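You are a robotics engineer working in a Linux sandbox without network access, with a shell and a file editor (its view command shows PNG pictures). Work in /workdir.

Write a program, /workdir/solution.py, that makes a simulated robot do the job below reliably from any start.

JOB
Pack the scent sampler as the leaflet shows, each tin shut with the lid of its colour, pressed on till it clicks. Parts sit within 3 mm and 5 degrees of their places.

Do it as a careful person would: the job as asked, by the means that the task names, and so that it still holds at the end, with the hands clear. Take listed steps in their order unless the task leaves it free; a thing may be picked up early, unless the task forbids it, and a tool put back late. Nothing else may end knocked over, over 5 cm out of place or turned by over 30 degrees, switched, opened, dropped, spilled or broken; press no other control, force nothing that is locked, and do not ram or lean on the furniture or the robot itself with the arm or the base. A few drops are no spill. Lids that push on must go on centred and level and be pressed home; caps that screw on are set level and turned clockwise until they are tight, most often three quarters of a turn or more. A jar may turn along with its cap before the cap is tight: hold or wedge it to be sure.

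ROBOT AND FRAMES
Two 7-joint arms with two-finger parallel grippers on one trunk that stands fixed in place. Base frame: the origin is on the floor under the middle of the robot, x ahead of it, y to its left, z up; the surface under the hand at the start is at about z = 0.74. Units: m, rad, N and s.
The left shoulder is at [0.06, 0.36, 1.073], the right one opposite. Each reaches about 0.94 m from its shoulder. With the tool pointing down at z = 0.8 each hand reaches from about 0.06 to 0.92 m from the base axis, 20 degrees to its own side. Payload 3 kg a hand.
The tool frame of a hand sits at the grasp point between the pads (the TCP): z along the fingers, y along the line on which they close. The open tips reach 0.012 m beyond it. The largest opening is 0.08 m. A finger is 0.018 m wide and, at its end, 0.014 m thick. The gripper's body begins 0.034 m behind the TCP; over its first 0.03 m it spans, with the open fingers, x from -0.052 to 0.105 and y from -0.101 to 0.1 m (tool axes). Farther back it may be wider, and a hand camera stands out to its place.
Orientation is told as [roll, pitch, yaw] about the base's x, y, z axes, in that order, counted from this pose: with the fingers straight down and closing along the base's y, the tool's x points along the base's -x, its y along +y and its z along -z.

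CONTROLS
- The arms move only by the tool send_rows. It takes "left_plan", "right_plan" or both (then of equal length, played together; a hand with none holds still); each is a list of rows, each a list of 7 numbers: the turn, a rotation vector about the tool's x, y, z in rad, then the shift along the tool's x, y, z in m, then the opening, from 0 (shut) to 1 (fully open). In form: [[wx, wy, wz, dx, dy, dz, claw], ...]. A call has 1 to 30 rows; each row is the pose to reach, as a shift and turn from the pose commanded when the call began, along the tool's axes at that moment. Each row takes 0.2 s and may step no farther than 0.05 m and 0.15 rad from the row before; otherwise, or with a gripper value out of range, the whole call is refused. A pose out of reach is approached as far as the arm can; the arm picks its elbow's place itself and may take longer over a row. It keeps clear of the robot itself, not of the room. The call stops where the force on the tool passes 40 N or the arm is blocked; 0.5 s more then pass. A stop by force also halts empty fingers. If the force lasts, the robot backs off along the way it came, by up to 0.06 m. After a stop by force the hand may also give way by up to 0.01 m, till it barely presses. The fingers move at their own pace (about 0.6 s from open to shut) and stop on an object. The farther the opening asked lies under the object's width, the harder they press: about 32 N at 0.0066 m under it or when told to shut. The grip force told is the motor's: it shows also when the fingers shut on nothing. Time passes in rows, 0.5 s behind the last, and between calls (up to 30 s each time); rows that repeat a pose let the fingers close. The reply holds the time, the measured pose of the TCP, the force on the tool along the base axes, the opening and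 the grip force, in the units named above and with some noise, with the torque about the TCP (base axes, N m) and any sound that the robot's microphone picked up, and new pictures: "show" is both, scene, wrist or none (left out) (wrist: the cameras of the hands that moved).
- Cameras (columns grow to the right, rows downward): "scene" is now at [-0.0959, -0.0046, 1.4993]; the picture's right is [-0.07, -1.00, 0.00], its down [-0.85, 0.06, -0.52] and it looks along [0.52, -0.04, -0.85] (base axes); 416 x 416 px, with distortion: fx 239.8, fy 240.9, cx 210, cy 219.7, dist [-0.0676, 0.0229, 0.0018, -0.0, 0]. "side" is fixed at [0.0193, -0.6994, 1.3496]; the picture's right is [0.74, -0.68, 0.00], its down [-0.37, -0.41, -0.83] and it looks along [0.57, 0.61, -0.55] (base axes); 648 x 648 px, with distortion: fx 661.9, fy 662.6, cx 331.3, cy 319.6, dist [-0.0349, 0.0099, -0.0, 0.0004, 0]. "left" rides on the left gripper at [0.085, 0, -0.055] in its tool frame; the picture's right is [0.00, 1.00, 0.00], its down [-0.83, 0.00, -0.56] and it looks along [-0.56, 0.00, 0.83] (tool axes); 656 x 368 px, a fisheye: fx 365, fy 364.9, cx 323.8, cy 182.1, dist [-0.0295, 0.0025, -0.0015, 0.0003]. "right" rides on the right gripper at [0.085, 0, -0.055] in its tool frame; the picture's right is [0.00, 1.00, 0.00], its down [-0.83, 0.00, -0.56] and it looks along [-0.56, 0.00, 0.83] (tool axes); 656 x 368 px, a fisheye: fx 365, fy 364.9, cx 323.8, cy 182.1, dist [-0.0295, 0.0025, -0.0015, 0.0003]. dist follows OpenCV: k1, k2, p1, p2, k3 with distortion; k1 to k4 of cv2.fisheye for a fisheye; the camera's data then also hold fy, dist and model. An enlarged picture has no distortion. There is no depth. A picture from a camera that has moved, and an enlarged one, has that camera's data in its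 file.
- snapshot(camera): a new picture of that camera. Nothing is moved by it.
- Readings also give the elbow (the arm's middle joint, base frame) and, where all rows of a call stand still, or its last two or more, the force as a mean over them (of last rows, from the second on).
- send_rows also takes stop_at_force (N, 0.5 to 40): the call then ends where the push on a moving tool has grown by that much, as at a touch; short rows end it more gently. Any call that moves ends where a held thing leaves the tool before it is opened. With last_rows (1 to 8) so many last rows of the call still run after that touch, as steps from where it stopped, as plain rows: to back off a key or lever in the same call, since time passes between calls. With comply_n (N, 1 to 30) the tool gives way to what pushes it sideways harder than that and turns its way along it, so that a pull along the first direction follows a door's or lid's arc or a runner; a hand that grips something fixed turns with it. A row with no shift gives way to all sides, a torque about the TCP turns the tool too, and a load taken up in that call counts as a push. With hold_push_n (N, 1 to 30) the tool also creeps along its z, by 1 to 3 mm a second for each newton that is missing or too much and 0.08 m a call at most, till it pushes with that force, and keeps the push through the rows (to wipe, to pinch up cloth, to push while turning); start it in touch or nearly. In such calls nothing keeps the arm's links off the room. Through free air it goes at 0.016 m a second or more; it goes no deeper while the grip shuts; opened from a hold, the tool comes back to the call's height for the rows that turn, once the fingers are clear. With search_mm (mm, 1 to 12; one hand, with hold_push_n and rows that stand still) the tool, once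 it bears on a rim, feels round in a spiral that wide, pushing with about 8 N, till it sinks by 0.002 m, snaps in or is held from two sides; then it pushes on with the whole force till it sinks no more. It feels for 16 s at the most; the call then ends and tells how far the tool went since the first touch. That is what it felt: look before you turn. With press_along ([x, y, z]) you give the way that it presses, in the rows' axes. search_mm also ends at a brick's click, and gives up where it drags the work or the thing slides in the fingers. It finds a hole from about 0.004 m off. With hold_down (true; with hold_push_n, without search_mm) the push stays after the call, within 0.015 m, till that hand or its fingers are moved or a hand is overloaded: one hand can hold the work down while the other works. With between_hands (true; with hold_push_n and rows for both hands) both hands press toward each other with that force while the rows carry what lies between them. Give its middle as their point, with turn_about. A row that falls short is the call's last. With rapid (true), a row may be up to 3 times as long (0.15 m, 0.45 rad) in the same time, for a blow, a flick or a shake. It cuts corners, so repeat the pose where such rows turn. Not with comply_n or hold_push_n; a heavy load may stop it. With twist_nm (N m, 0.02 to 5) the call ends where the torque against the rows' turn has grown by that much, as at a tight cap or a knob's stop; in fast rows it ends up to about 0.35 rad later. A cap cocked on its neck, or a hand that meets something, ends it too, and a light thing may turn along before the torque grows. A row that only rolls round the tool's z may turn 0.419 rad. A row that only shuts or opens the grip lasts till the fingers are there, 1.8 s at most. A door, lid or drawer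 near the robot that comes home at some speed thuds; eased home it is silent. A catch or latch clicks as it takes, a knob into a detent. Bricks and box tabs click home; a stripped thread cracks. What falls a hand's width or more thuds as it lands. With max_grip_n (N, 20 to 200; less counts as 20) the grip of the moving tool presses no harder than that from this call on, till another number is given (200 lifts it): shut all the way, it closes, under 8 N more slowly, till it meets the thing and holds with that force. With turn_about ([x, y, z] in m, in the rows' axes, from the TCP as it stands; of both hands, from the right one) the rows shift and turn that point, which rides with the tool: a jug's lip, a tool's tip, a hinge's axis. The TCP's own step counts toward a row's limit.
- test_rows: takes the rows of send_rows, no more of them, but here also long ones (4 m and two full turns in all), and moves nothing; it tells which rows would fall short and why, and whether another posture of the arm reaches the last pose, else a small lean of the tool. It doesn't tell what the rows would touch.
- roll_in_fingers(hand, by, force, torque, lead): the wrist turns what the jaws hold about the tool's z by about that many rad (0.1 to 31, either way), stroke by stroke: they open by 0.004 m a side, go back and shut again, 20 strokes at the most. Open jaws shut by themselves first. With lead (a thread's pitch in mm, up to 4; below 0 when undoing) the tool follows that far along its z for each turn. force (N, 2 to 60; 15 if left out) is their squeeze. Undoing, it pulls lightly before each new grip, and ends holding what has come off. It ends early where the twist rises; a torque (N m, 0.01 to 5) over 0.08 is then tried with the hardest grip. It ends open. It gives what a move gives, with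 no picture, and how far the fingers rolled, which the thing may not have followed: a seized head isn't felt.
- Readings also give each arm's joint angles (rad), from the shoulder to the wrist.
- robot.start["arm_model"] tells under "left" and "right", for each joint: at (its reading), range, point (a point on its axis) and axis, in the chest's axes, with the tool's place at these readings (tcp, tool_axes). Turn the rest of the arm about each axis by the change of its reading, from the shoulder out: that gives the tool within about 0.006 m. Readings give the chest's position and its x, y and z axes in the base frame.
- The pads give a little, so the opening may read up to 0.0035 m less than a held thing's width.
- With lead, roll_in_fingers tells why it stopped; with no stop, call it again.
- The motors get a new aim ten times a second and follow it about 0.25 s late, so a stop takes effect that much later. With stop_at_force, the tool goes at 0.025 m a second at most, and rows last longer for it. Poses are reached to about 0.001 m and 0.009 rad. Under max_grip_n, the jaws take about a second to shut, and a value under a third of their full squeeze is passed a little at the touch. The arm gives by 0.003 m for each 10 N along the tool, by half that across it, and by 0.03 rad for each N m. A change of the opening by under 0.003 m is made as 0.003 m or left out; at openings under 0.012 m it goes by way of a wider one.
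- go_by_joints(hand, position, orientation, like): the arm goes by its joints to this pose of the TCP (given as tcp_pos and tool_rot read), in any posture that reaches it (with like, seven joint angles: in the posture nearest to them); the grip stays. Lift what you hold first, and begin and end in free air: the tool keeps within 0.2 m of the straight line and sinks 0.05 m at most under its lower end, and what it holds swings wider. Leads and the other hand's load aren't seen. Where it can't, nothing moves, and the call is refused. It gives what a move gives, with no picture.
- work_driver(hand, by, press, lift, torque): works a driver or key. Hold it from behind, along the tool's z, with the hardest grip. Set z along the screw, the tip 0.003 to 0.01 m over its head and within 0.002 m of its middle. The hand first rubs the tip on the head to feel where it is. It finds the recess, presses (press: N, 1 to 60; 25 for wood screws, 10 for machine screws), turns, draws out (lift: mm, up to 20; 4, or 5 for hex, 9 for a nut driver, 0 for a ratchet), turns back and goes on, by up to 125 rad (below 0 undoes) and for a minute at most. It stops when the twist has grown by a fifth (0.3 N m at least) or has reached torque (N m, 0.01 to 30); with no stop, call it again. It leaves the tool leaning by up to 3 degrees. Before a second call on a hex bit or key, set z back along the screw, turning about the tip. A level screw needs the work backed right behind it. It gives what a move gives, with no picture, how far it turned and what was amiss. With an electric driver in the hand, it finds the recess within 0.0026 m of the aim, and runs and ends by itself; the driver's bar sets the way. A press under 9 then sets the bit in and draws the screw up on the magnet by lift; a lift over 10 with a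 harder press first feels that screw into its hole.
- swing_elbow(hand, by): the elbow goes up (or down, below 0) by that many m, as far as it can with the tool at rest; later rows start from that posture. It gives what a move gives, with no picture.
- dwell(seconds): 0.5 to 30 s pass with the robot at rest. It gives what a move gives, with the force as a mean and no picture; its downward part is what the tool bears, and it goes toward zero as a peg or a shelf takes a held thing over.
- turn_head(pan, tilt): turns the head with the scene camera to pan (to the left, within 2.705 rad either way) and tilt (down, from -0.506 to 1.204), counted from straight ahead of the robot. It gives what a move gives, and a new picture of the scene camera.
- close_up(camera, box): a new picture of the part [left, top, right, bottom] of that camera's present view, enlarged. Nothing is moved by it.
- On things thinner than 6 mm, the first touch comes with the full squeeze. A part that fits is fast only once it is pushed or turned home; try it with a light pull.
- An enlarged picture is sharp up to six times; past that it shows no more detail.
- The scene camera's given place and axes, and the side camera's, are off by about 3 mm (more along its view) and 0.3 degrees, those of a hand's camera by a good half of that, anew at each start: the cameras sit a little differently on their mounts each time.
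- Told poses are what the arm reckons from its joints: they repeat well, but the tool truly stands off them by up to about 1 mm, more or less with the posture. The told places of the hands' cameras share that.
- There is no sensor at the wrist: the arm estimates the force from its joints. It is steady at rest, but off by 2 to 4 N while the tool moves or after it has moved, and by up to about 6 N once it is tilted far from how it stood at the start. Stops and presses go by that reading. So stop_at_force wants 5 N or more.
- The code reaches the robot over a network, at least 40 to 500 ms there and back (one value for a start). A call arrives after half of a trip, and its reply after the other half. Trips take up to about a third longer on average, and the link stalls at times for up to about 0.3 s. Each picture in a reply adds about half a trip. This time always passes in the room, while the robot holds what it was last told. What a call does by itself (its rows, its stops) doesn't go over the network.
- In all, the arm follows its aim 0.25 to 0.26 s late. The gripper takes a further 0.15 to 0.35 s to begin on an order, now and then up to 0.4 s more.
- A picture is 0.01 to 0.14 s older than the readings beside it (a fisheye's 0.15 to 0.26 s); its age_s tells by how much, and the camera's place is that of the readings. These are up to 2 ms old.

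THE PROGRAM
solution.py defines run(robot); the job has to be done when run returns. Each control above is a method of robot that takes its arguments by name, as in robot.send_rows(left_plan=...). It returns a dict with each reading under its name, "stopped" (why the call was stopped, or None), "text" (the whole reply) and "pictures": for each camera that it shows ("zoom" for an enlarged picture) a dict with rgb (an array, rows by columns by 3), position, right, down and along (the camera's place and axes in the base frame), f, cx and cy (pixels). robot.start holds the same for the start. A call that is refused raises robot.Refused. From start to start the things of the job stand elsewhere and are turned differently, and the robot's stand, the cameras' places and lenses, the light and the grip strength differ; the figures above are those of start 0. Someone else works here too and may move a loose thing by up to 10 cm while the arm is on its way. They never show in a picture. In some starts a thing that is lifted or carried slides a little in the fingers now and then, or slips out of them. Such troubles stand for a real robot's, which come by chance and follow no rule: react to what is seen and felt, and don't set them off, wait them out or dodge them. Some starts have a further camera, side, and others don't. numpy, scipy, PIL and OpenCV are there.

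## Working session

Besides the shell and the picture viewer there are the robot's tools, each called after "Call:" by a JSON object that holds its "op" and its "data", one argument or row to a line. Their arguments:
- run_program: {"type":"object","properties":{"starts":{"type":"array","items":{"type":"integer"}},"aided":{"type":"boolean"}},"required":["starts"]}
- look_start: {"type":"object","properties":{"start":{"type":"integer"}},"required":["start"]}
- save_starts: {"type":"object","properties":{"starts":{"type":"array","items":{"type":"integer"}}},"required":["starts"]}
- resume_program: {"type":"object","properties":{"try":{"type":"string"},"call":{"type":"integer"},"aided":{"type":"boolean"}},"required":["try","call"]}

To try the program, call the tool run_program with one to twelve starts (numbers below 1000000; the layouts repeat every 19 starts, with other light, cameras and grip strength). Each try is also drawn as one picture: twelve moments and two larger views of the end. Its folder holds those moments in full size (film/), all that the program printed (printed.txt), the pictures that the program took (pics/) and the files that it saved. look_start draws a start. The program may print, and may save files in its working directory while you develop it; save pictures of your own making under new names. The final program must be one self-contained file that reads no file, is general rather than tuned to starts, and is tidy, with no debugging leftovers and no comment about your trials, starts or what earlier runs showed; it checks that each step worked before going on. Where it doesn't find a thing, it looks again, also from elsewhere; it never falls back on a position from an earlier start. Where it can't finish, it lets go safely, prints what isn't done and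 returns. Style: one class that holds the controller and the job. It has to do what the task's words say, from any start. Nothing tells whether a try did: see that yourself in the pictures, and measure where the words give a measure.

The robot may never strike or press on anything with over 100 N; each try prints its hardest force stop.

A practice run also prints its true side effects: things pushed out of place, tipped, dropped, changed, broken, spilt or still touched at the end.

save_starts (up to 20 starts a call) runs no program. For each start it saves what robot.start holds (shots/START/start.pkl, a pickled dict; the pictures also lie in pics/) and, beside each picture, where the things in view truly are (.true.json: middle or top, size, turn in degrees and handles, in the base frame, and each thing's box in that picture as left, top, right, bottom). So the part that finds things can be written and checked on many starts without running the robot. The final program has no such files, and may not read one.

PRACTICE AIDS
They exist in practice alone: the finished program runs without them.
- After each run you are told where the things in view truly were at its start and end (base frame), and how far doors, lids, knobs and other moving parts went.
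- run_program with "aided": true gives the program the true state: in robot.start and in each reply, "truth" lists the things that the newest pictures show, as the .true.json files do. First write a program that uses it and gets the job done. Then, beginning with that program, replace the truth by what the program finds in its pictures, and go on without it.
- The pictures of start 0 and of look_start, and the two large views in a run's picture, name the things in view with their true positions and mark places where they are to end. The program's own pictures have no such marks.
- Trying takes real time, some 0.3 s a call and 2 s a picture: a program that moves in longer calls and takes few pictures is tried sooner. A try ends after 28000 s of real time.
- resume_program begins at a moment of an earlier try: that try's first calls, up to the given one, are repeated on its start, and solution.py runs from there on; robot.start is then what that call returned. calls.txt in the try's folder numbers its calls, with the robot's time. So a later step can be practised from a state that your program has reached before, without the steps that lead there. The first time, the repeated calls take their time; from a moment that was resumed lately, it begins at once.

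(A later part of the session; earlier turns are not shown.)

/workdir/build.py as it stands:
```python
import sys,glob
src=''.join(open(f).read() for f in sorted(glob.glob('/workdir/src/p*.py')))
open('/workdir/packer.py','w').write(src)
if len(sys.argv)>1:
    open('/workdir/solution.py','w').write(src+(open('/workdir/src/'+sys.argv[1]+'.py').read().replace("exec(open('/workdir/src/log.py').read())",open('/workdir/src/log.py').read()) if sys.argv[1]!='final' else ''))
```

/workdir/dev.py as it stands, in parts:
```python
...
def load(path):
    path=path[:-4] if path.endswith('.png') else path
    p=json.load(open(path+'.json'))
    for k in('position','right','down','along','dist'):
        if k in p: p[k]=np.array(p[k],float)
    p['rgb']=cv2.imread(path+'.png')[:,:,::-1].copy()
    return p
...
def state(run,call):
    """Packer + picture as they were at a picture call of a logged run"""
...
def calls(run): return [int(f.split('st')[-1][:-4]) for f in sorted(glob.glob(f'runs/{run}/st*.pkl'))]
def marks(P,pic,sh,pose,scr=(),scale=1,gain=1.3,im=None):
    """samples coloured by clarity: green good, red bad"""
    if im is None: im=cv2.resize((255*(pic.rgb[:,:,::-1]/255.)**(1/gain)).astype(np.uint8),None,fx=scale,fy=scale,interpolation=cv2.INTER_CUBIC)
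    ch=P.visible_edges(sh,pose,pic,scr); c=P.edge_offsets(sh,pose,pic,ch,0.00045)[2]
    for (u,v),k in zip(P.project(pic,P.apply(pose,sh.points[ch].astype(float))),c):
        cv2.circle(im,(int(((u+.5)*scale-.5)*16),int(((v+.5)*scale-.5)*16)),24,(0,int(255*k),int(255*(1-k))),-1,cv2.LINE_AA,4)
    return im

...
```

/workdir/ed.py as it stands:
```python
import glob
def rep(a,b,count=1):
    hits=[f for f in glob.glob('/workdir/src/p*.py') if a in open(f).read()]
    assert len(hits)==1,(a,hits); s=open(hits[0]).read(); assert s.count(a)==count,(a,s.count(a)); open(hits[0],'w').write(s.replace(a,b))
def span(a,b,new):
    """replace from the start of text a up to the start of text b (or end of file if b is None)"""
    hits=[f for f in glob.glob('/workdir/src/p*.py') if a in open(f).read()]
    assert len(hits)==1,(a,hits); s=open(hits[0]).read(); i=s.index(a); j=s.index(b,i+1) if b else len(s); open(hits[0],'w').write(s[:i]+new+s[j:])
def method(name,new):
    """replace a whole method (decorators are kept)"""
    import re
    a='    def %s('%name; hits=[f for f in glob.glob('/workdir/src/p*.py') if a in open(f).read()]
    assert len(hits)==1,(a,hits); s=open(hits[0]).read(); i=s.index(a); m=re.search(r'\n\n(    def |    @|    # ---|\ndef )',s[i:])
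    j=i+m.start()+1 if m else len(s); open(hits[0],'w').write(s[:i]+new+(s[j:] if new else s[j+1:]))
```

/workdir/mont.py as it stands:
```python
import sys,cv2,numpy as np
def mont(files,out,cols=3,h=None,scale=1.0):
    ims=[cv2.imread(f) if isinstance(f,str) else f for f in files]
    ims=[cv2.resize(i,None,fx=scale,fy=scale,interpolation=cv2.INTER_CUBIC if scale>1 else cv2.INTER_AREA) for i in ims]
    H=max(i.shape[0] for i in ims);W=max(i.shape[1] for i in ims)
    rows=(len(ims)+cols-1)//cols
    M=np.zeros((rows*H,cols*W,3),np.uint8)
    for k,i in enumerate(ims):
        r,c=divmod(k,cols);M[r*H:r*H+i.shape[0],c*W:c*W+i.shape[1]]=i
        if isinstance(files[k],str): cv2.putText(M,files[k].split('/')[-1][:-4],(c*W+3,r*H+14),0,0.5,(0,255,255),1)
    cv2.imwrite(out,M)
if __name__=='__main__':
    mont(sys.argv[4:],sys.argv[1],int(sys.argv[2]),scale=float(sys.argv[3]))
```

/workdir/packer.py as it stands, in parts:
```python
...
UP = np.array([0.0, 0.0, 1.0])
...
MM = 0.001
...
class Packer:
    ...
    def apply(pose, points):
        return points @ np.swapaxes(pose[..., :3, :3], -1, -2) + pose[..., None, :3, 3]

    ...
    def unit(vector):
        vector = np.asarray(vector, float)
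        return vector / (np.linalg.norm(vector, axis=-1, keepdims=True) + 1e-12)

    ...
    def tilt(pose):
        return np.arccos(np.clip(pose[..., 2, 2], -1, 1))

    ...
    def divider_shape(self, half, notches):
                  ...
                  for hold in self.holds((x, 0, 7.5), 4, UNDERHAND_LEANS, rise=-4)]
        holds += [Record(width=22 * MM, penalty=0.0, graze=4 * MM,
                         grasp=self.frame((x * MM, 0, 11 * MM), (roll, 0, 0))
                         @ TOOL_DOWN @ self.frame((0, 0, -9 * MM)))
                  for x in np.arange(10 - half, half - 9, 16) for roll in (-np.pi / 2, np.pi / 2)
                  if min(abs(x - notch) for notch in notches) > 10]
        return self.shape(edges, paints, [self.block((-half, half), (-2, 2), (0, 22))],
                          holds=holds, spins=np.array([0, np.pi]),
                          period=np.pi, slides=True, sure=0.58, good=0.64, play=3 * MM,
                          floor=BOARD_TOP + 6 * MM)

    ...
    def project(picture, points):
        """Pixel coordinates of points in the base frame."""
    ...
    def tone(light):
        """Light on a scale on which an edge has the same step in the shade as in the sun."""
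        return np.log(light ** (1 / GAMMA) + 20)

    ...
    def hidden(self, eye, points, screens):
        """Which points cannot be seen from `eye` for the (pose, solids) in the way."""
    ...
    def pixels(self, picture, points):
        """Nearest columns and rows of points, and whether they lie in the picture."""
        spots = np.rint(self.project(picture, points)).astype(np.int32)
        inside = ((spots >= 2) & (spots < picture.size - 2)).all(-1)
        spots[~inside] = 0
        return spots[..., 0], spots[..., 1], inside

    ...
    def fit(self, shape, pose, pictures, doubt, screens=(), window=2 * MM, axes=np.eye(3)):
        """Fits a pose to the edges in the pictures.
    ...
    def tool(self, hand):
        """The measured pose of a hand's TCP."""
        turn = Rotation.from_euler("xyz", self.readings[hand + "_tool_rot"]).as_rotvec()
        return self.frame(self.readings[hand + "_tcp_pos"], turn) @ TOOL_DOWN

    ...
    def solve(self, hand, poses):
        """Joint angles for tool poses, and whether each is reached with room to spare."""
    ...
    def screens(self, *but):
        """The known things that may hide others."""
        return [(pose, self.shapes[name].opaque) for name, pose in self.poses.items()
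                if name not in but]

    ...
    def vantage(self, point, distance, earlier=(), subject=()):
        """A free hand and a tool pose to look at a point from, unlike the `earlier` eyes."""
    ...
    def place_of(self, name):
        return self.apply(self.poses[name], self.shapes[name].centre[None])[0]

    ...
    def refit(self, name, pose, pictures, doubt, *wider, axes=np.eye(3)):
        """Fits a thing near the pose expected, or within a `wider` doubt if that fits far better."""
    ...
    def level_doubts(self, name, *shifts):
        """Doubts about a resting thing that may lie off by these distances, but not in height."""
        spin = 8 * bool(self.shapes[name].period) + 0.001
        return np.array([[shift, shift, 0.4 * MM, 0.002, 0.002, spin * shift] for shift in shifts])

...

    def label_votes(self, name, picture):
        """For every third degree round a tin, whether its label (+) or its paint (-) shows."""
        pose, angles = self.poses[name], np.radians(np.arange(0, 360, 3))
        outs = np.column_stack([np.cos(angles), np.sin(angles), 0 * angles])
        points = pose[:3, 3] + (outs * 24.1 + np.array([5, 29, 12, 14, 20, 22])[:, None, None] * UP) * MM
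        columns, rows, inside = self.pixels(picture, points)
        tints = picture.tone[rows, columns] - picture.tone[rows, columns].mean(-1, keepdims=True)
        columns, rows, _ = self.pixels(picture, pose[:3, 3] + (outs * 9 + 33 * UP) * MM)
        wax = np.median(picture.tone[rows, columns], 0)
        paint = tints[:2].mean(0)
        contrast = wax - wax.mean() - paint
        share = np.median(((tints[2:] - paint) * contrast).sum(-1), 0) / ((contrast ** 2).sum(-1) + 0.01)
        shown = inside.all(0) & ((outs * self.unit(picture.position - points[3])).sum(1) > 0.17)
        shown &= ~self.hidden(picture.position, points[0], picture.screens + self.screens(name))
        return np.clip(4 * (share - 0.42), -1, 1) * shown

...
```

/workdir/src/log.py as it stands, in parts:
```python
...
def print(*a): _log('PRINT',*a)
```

```bash
cd /workdir && grep -E "^ *(9[0-9]|1[0-6][0-9]) " runs/021_start19/log.txt | grep -v "refit case" | head -24 | cut -c1-170; echo; grep -E "^ *(1[0-9][0-9]|20[0-9]) " runs/021_start25/log.txt | grep -v "refit case" | head -48 | cut -c1-170; grep -B3 "no way" runs/021_start19/log.txt | cut -c1-170
```

```text
 91  close_on gap 3.2
 93  DROP first short divider [ 458.9 -279.6  817.4]
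 95  PRINT Trying again: the first short divider slipped out
 95  let_go 
 98  look_round first short divider
103   seek pink lid s0.23 [396.4  69.4 757.2] y1.9 t0.0 |err [  6.4 -10.6   0.2] y-137 t0
103   seek first short divider s0.61 [ 451.5 -262.3  761.9] y121.5 t168.8 |err [ 0.5  1.7 -1.1] y1 t0
110  refit first short divider e0.74 p0.46 n119 [ 448.1 -265.1  762.3] y121.7 t168.8 |err [-2.9 -1.1 -0.7] y1 t0
110  refit first short divider e0.71 p0.97 n122 [ 453.1 -262.7  762. ] y121.6 t168.8 |err [ 2.1  1.3 -1. ] y1 t0
110  refit first short divider e0.69 p0.82 n244 [ 452.  -262.7  763.4] y121.6 t169.2 |err [1.  1.3 0.4] y1 t0
110  route right> final=True cost 0.0 pick [ 429.  -221.2  774.3] lean 11 yaw -58 drop [588.5 -61.9 782. ] lean 0 yaw 0 room 6.8 2.9
112  refit first short divider e0.78 p0.82 n92 [ 453.1 -262.   763.4] y121.5 t169.2 |err [2.1 2.  0.4] y0 t0
114  close_on gap 3.2
115  hand_over left
118   swing right [ 0.4 -0.1  0.1  2.6  1.7  1.  -0.5] [ 425.7   -4.9 1018.8]
119   refit first short divider e0.91 p0.54 n38 [ 470.8    0.6 1000.1] y173.1 t110.8 |err [0.8 0.6 0.1] y0 t69
120   swing left [-0.1  0.5  0.2  2.4  1.7  1.8 -1. ] [485.1  93.8 959.2]
122   refit first short divider e0.85 p0.97 n63 [ 469.9    0.1 1000.8] y172.9 t110.6 |err [-0.1  0.1  0.8] y-0 t69
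124   refit first short divider e0.86 p0.97 n99 [ 469.5   -0.1 1001. ] y172.9 t110.4 |err [-0.5 -0.1  1. ] y-0 t69
126   close_on gap 3.5
129   swing right [-0.4 -0.5 -0.2  2.6 -0.1  1.1 -0.5] [ 379.4 -550.4 1060.5]
130  swing left [ 0.5  0.1  0.2  2.2 -0.   0.9  0.7] [ 469.8    0.4 1000.1]
136  refit first short divider e0.82 p0.98 n138 [572.9 -62.  840.6] y-179.6 t0.3 |err [-0.1  0.  -1.4] y0 t180
138  set_down short by 21.4 off [0.5 0. ] turn [-0.   0.3  0. ]

101  DROP first short divider [ 733.6 -218.3  846.3]
103  PRINT Trying again: the first short divider slipped out
103  let_go 
106  look_round first short divider
112   seek green lid s0.40 [668.1 112.1 757.2] y4.4 t0.0 |err [ 85.1 -45.9   0.2] y94 t0
112   seek first short divider s0.63 [ 750.3 -192.6  785. ] y-21.7 t95.8 |err [-1.7  1.4  1. ] y0 t90
119  refit first short divider e0.75 p0.98 n128 [ 750.4 -192.6  784.8] y-21.7 t95.8 |err [-1.6  1.4  0.8] y0 t90
119  refit first short divider e0.64 p0.99 n119 [ 750.4 -192.4  784.7] y-22.0 t95.8 |err [-1.6  1.6  0.7] y0 t90
119  refit first short divider e0.85 p0.99 n246 [ 750.  -192.9  785.2] y-21.8 t90.2 |err [-2.   1.1  1.2] y0 t90
119  route right> final=True cost 1.2 pick [ 704.9 -174.9  794.4] lean 0 yaw -22 drop [ 734.3 -146.6  781.4] lean 24 yaw -180 room 4.2 3.9
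121  refit first short divider e0.86 p0.98 n94 [ 749.5 -193.   784.7] y-21.9 t90.2 |err [-2.5  1.   0.7] y0 t90
123  close_on gap 20.9
124  hand_over left
126   !! hand_over Refused('it found no way there; nothing moved')
126  PRINT Trying again: it found no way there; nothing moved
126  let_go 
127   swing right [ 0.5  0.1  0.2  2.2 -0.   0.9 -1. ] [470.3   0.4 999.9]
130   set_down short by 0.4 off [0.3 0.4] turn [ 0.1 -0.2 -0.2]
142  refit first short divider e0.92 p0.99 n131 [ 599.3 -127.4  754.2] y97.9 t90.2 |err [-1.7  0.6  0.2] y-0 t90
142  refit first short divider e0.74 p0.98 n131 [ 599.3 -128.1  754.2] y97.8 t90.2 |err [-1.7 -0.1  0.2] y-0 t90
142  refit first short divider e0.83 p0.98 n262 [ 599.2 -127.6  754.5] y97.8 t89.7 |err [-1.8  0.4  0.5] y-0 t90
142  route left> final=True cost 1.7 pick [ 605.6 -174.5  763.6] lean 0 yaw -82 drop [ 770.9 -146.4  781.8] lean 12 yaw 0 room 3.4 4.3
147  refit first short divider e0.90 p0.98 n65 [ 601.6 -127.3  754.5] y98.2 t89.7 |err [0.6 0.7 0.5] y0 t90
149  close_on gap 20.9
150  hand_over right
153   swing left [ 0.6 -0.1  0.2  2.4  0.4  0.7 -2.3] [ 425.2  -13.2 1015.1]
154   refit first short divider e0.67 p0.98 n60 [ 471.7   -0.3 1000.1] y20.5 t72.8 |err [2.7 0.7 3.1] y1 t107
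155   swing right [ 0.1  0.4  0.1  1.9  1.   1.7 -0.6] [ 541.6  -75.6 1025.4]
157   refit first short divider e0.86 p0.96 n49 [472.6  11.7 992.1] y20.5 t72.5 |err [ 2.6 12.7 -4.9] y2 t107
159   refit first short divider e0.89 p0.96 n57 [474.7   9.7 992.4] y20.2 t72.1 |err [ 4.7 10.7 -4.6] y1 t107
161   close_on gap 4.0
164   swing left [-0.4 -0.5 -0.2  2.6 -0.1  1.1 -0.5] [ 379.7  550.2 1059.7]
165  swing right [0.5 0.2 0.2 2.  0.1 1.1 0.6] [469.7  -0.5 999.7]
172  refit first short divider e0.81 p0.98 n137 [ 744.5 -145.   850.7] y0.3 t1.9 |err [-0.5  1.  -0.3] y0 t178
172  PRINT Trying again: the first short divider cannot be lined up with its place
172  let_go 
177   refit first short divider e0.90 p0.80 n45 [ 600.3 -190.1  802.8] y119.8 t0.2 |err [-0.7 -1.1 -0.2] y-0 t179
179   set_down short by 1.2 off [-0.4 -0. ] turn [-0.3  0.   0.2]
191  refit first short divider e0.92 p0.99 n127 [ 599.1 -187.2  762.9] y120.1 t0.0 |err [-0.9  1.8 -0.1] y-1 t180
191  refit first short divider e0.93 p0.97 n127 [ 598.9 -189.3  762.9] y120.3 t0.0 |err [-1.1 -0.3 -0.1] y-1 t180
191  refit first short divider e0.94 p0.98 n254 [ 599.  -188.3  762.9] y120.2 t0.0 |err [-1.   0.7 -0.1] y-1 t180
191  route right final=True cost 1.3 pick [ 607.1 -202.1  774. ] lean 0 yaw -60 drop [ 769.2 -146.7  782. ] lean 0 yaw 0 room 10.0 3.0
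193  refit first short divider e0.91 p0.97 n67 [ 599.2 -188.7  762.5] y120.3 t0.0 |err [-0.8  0.3 -0.5] y-1 t180
195  close_on gap 3.1
201  PRINT Trying again: the left arm fell short
201  let_go 
205   refit first short divider e0.90 p0.82 n46 [ 599.3 -129.4  803.1] y-149.9 t0.3 |err [-0.7  1.6  0.1] y0 t180
207   set_down short by 0.1 off [-0.1  0.1] turn [ 0.1 -0.2 -0.1]
748   call  [ 485.2   41.8 1091.9] F[ 2.3 -0.6 -1.7] ['stops so far: 1, the hardest at 40 N']
749   call  [ 379.6  550.4 1060.4] F[ 1.9 -0.5 -0.4] ['stops so far: 1, the hardest at 40 N']
749   swing left [-0.4 -0.5 -0.2  2.6 -0.1  1.1 -0.4] [ 379.6  550.4 1060.4]
749  PRINT Trying again: it found no way there; nothing moved
```

```bash
cd /workdir && cat > t23.py <<'E'
from dev import *
import sys
ims=[]
for a in sys.argv[2:]:
    run,c,n=a.split(':'); P,pic=state(run,int(c))
    n=[k for k in P.shapes if k[:2]+k.split()[-1][0]==n][0]
    sh=P.shapes[n]; f=P.fit(sh,P.poses[n],[pic],[.003,.003,.001,.01,.01,.01],P.screens(n))
    u,v=P.project(pic,P.apply(f.pose,sh.centre[None]))[0]; u,v=np.clip([u,v],110,pic.size-110).astype(int)
    ims.append(cv2.resize(pic.rgb[v-110:v+110,u-110:u+110,::-1].astype(np.uint8),None,fx=1.5,fy=1.5))
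    ims.append(marks(P,pic,sh,f.pose,P.screens(n),gain=1.0,scale=1.5)[int(1.5*(v-110)):int(1.5*(v-110))+330,int(1.5*(u-110)):int(1.5*(u-110))+330])
mont(ims,'v/a.png',4,scale=float(sys.argv[1]))
E
python -c "
from dev import *
print([c for c in calls('021_start25') if 105<c<195]);print([c for c in calls('021_start19') if 100<c<115])"; python t23.py 1 021_start25:116:fid 021_start25:119:fid 021_start25:142:fid 021_start25:191:fid 021_start25:157:fid 021_start19:110:fid
```

```text
[109, 112, 115, 116, 119, 121, 138, 139, 142, 147, 154, 157, 159, 168, 169, 172, 177, 187, 188, 191, 193]
[103, 106, 107, 110, 112]
```

View /workdir/v/a.png

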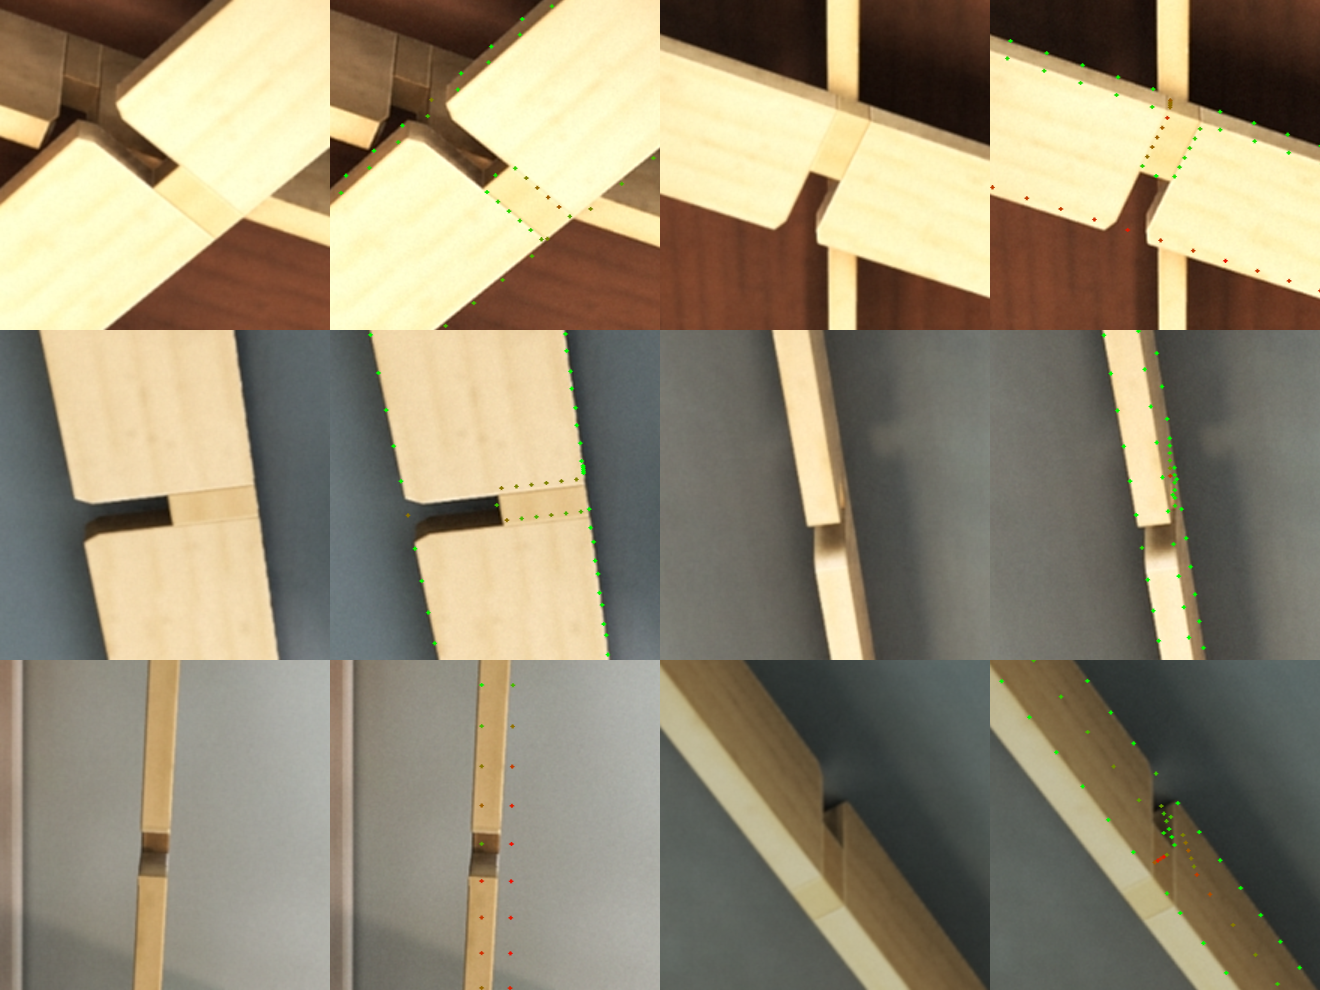

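```bash
cd /workdir && cat > e10.py <<'E'
from ed import *
rep("""                          period=np.pi, slides=True,""","""                          notches=np.array(notches) * MM, period=np.pi, slides=True,""")
rep("""    def label_votes(self, name, picture):""",'''    def notch_votes(self, name, picture):
        """How clearly a divider's notches show where its pose has them (+) or opposite (-)."""
        shape, pose, votes = self.shapes[name], self.poses[name], 0.0
        screens = picture.screens + self.screens(name)
        for z, sign in ((0, 1), (22, -1)):
            inner = z + 3 * sign
            for spot, face in (((0, 0, z), -sign * UP), ((0, 2, inner), (0, 1, 0)), ((0, -2, inner), (0, -1, 0))):
                for notch in shape.notches:
                    along = notch + np.array([-10, -8, 8, 10, -1.5, -0.5, 0.5, 1.5]) * MM
                    points = self.apply(pose, np.array(spot) * MM + along[:, None] * [1, 0, 0])
                    columns, rows, inside = self.pixels(picture, points)
                    facing = self.unit(picture.position - points[5]) @ pose[:3, :3] @ face
                    if inside.all() and facing > 0.3 and not self.hidden(picture.position, points, screens).any():
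                        tones = picture.tone[rows, columns]
                        contrast = np.linalg.norm(tones[4:] - np.median(tones[:4], 0), axis=1).mean()
                        votes += sign * facing * np.clip(contrast / 0.25 - 1, -1, 1)
        return votes * (-1 if len(shape.notches) == 2 else 1)

    def label_votes(self, name, picture):''')
E
python e10.py && python build.py && cat > t24.py <<'E'
from dev import *
import sys
for run in sys.argv[1:]:
    out=[]
    for c in calls(run):
        s=pickle.load(open(f'runs/{run}/st%03d.pkl'%c,'rb'))
        if 'zoom' not in s['pic'] or s['held'] or c<12: continue
        ns=[n for n in s['poses'] if n.endswith('divider') and n not in s['packed'] and n not in s['lost']]
        if not ns or len(out)>26: continue
        P,pic=state(run,c); n=ns[0] if 'long divider' not in ns else 'long divider'
        f=P.refit(n,P.poses[n],[pic],*P.level_doubts(n,.002,.005))
        if f.score<.6 or f.count<50: continue
        P.poses[n]=f.pose; t=min(P.T[n if 'long' in n else 'short divider'],key=lambda t:np.linalg.norm(P.place_of(n)-t['centre']))
        out.append('%d:%s%d/%d=%.1f'%(c,n[0],np.degrees(P.tilt(f.pose)),t['tilt'],P.notch_votes(n,pic)))
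    print(run,*out,flush=True)
E
python t24.py 021_start25 021_start19 021_start21 020_start20 019_start28 019_start29
```

```text
021_start25 14:l0/0=1.4 17:l0/0=0.7 19:l0/0=0.5 26:l0/0=1.5 29:l0/0=0.6 33:l0/0=1.4 52:l9/10=3.2 55:l9/10=1.6 64:l9/10=1.4 84:l0/0=3.4 87:l0/0=1.6 91:f0/0=0.1 94:f0/0=0.4 97:f0/0=0.3
021_start19 14:l0/0=1.3 17:l0/0=-0.2 19:l0/0=1.3 29:f0/0=0.6 32:f0/0=0.6 36:l179/0=-3.2 39:l179/0=-1.6 41:l179/0=-0.9 74:l0/180=-2.6 77:l0/180=-1.7 82:f0/0=0.3 85:f0/0=0.4 89:f0/0=0.3 100:s0/0=1.2 103:s0/0=1.2
021_start21 14:l0/0=2.4 17:l0/0=1.6 21:l0/0=-0.5 42:l90/90=2.6 45:l90/90=3.3 51:l90/90=2.6 54:l90/90=3.7 60:l89/90=3.5 63:l89/90=3.8 69:l89/90=2.8 72:l89/90=3.3 79:l89/90=2.5 83:l89/90=2.4 90:l90/90=2.6 93:l90/90=3.4 99:l90/90=3.7 102:l90/90=2.9 108:l89/90=2.6 111:l89/90=3.4 117:l89/90=2.6 120:l89/90=3.5 126:l89/90=3.2 129:l89/90=2.6 136:l90/90=3.3 139:l90/90=3.6 145:l90/90=2.6 148:l90/90=3.3
020_start20 14:l0/0=2.8 17:l0/0=1.6 19:l0/0=1.4 29:f0/0=0.5 32:f0/0=0.5 36:l110/111=3.5 39:l110/111=3.0 41:l110/111=1.1 75:l0/0=2.7 78:l0/0=1.6 82:f0/0=0.1 90:f0/0=0.1 97:f0/0=0.1 105:f0/0=0.1 113:f0/0=0.1 120:f0/0=0.1 128:f0/0=0.1 136:f0/0=0.1 144:f0/0=0.1 152:f0/0=0.1 160:f0/0=0.1 168:f0/0=0.1 176:f0/0=0.1 184:f0/0=0.2Traceback (most recent call last):
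  File "/workdir/t24.py", line 8, in <module>
    ns=[n for n in s['poses'] if n.endswith('divider') and n not in s['packed'] and n not in s['lost']]
                                                                                             ~^^^^^^^^
KeyError: 'lost'
```

```bash
cd /workdir && cat > t25.py <<'E'
from dev import *
import sys,collections
MM=.001; UP=np.array([0,0,1.]); S=collections.defaultdict(list)
for run in sys.argv[1:]:
    k=0
    for c in calls(run):
        s=pickle.load(open(f'runs/{run}/st%03d.pkl'%c,'rb'))
        if 'zoom' not in s['pic'] or s['held'] or c<12: continue
        ns=[n for n in s['poses'] if n.endswith('divider') and n not in s['packed'] and n not in s.get('lost',())]
        if not ns or k>22: continue
        P,picture=state(run,c)
        for n in ns:
            f=P.refit(n,P.poses[n],[picture],*P.level_doubts(n,.002))
            if f.score<.7 or f.count<50: continue
            k+=1; pose=f.pose; shape=P.shapes[n]; t=min(P.T[n if 'long' in n else 'short divider'],key=lambda t:np.linalg.norm(P.place_of(n)-t['centre']))
            if 60<t['tilt']<120 and run!='021_start21': continue
            flip=abs(np.degrees(P.tilt(pose))-t['tilt'])>90; screens=picture.screens+P.screens(n)
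            for z, sign in ((0, 1), (22, -1)):
                inner = z + 3 * sign
                for j,(spot, face) in enumerate((((0, 0, z), -sign * UP), ((0, 2, inner), (0, 1, 0)), ((0, -2, inner), (0, -1, 0)))):
                    for notch in shape.notches:
                        along = notch + np.array([-10, -8, 8, 10, -1.5, -0.5, 0.5, 1.5]) * MM
                        points = P.apply(pose, np.array(spot) * MM + along[:, None] * [1, 0, 0])
                        columns, rows, inside = P.pixels(picture, points)
                        facing = P.unit(picture.position - points[5]) @ pose[:3, :3] @ face
                        if inside.all() and facing > 0.3 and not P.hidden(picture.position, points, screens).any():
                            tones = picture.tone[rows, columns]
                            S[(z==0)^('long' in n)^flip,j>0].append(np.linalg.norm(tones[4:] - np.median(tones[:4], 0), axis=1).mean())
for k in S: print('notch %d side %d'%k,len(S[k]),np.round(np.percentile(S[k],[2,10,25,50,75,90,98]),2))
E
python t25.py 021_start25 021_start19 021_start21 021_start22 020_start20 019_start27 019_start28 019_start29 017_start23 017_start24 016_start22
```

```text
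notch 1 side 0 127 [0.06 0.23 0.5  1.21 1.43 1.68 1.94]
notch 1 side 1 88 [0.09 0.23 0.33 0.9  1.64 2.01 2.1 ]
notch 0 side 0 119 [0.01 0.02 0.03 0.09 0.16 0.18 0.2 ]
notch 0 side 1 125 [0.01 0.02 0.04 0.1  0.19 0.28 0.33]
```

```bash
cd /workdir && cat > t26.py <<'E'
from dev import *
UP=np.array([0,0,1.])
for run,cs in(('021_start25',[169,199,200,285,286,370]),('021_start19',[472,473,775,776])):
  for c in cs:
    if c not in calls(run): continue
    P,pic=state(run,c); n=P.held
    if not n: continue
    m=P.place_of(n); al=P.poses[n][:3,0]; h,t=P.vantage(m-.03*UP,.28,m+[al,-al,UP],[n])
    o=P.tool(P.holder); w=lambda t:t[:3,3]-t[:3,2]*.21
    print(c,h,np.round(t[:3,3],3),np.round(t[:3,2],2),np.round(P.solve(h,t[None])[0][0],1),'holder',np.round(o[:3,3],3),np.round(o[:3,2],2),np.round(o[:3,0],1),'tcp d %.3f flange d %.3f'%(np.linalg.norm(t[:3,3]-o[:3,3]),np.linalg.norm(w(t)-w(o))))
E
python t26.py; grep -B4 -A3 "fell short" runs/021_start25/log.txt | sed -n 1,9p | cut -c1-150
```

```text
169 left [ 0.648 -0.042  0.93 ] [ 0.34 -0.34 -0.88] [ 0.5  0.5  0.1  1.9  0.2  0.2 -0.4] holder [ 0.77  -0.146  0.853] [-0.2   0.   -0.98] [-1.  -0.   0.2] tcp d 0.179 flange d 0.300
199 left [0.675 0.039 0.957] [ 0.19 -0.44 -0.88] [ 0.3  0.4  0.2  1.9  0.6  0.5 -1.2] holder [ 0.769 -0.147  0.851] [ 0.  0. -1.] [-1.  0.  0.] tcp d 0.234 flange d 0.320
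285 left [0.674 0.04  0.957] [ 0.19 -0.44 -0.88] [ 0.3  0.4  0.2  1.9  0.6  0.5 -1.2] holder [ 0.768 -0.146  0.852] [ 0. -0. -1.] [-1. -0. -0.] tcp d 0.233 flange d 0.319
472 left [ 0.434 -0.006  0.93 ] [ 0.45 -0.18 -0.88] [ 0.7  0.1  0.   2.5 -1.1  0.2  1.3] holder [ 0.556 -0.062  0.852] [-0. -0. -1.] [ 1. -0. -0.] tcp d 0.155 flange d 0.241
775 left [0.459 0.049 1.003] [ 0.18 -0.18 -0.97] [ 0.6 -0.1  0.1  2.5  0.1  0.5 -0.2] holder [ 0.588 -0.062  0.853] [ 0.01 -0.   -1.  ] [-1. -0. -0.] tcp d 0.228 flange d 0.264
191  route right final=True cost 1.3 pick [ 607.1 -202.1  774. ] lean 0 yaw -60 drop [ 769.2 -146.7  782. ] lean 0 yaw 0 room 10.0 3.0
193  refit first short divider e0.91 p0.97 n67 [ 599.2 -188.7  762.5] y120.3 t0.0 |err [-0.8  0.3 -0.5] y-1 t180
195  close_on gap 3.1
199  refit case e0.72 p0.81 n259 [ 744.1 -175.2  767.3] y-89.9 t0.3 |err [-1.9  1.8  0.3] y-1 t0
201  PRINT Trying again: the left arm fell short
201  let_go 
205   refit first short divider e0.90 p0.82 n46 [ 599.3 -129.4  803.1] y-149.9 t0.3 |err [-0.7  1.6  0.1] y0 t180
207   set_down short by 0.1 off [-0.1  0.1] turn [ 0.1 -0.2 -0.1]
--
```

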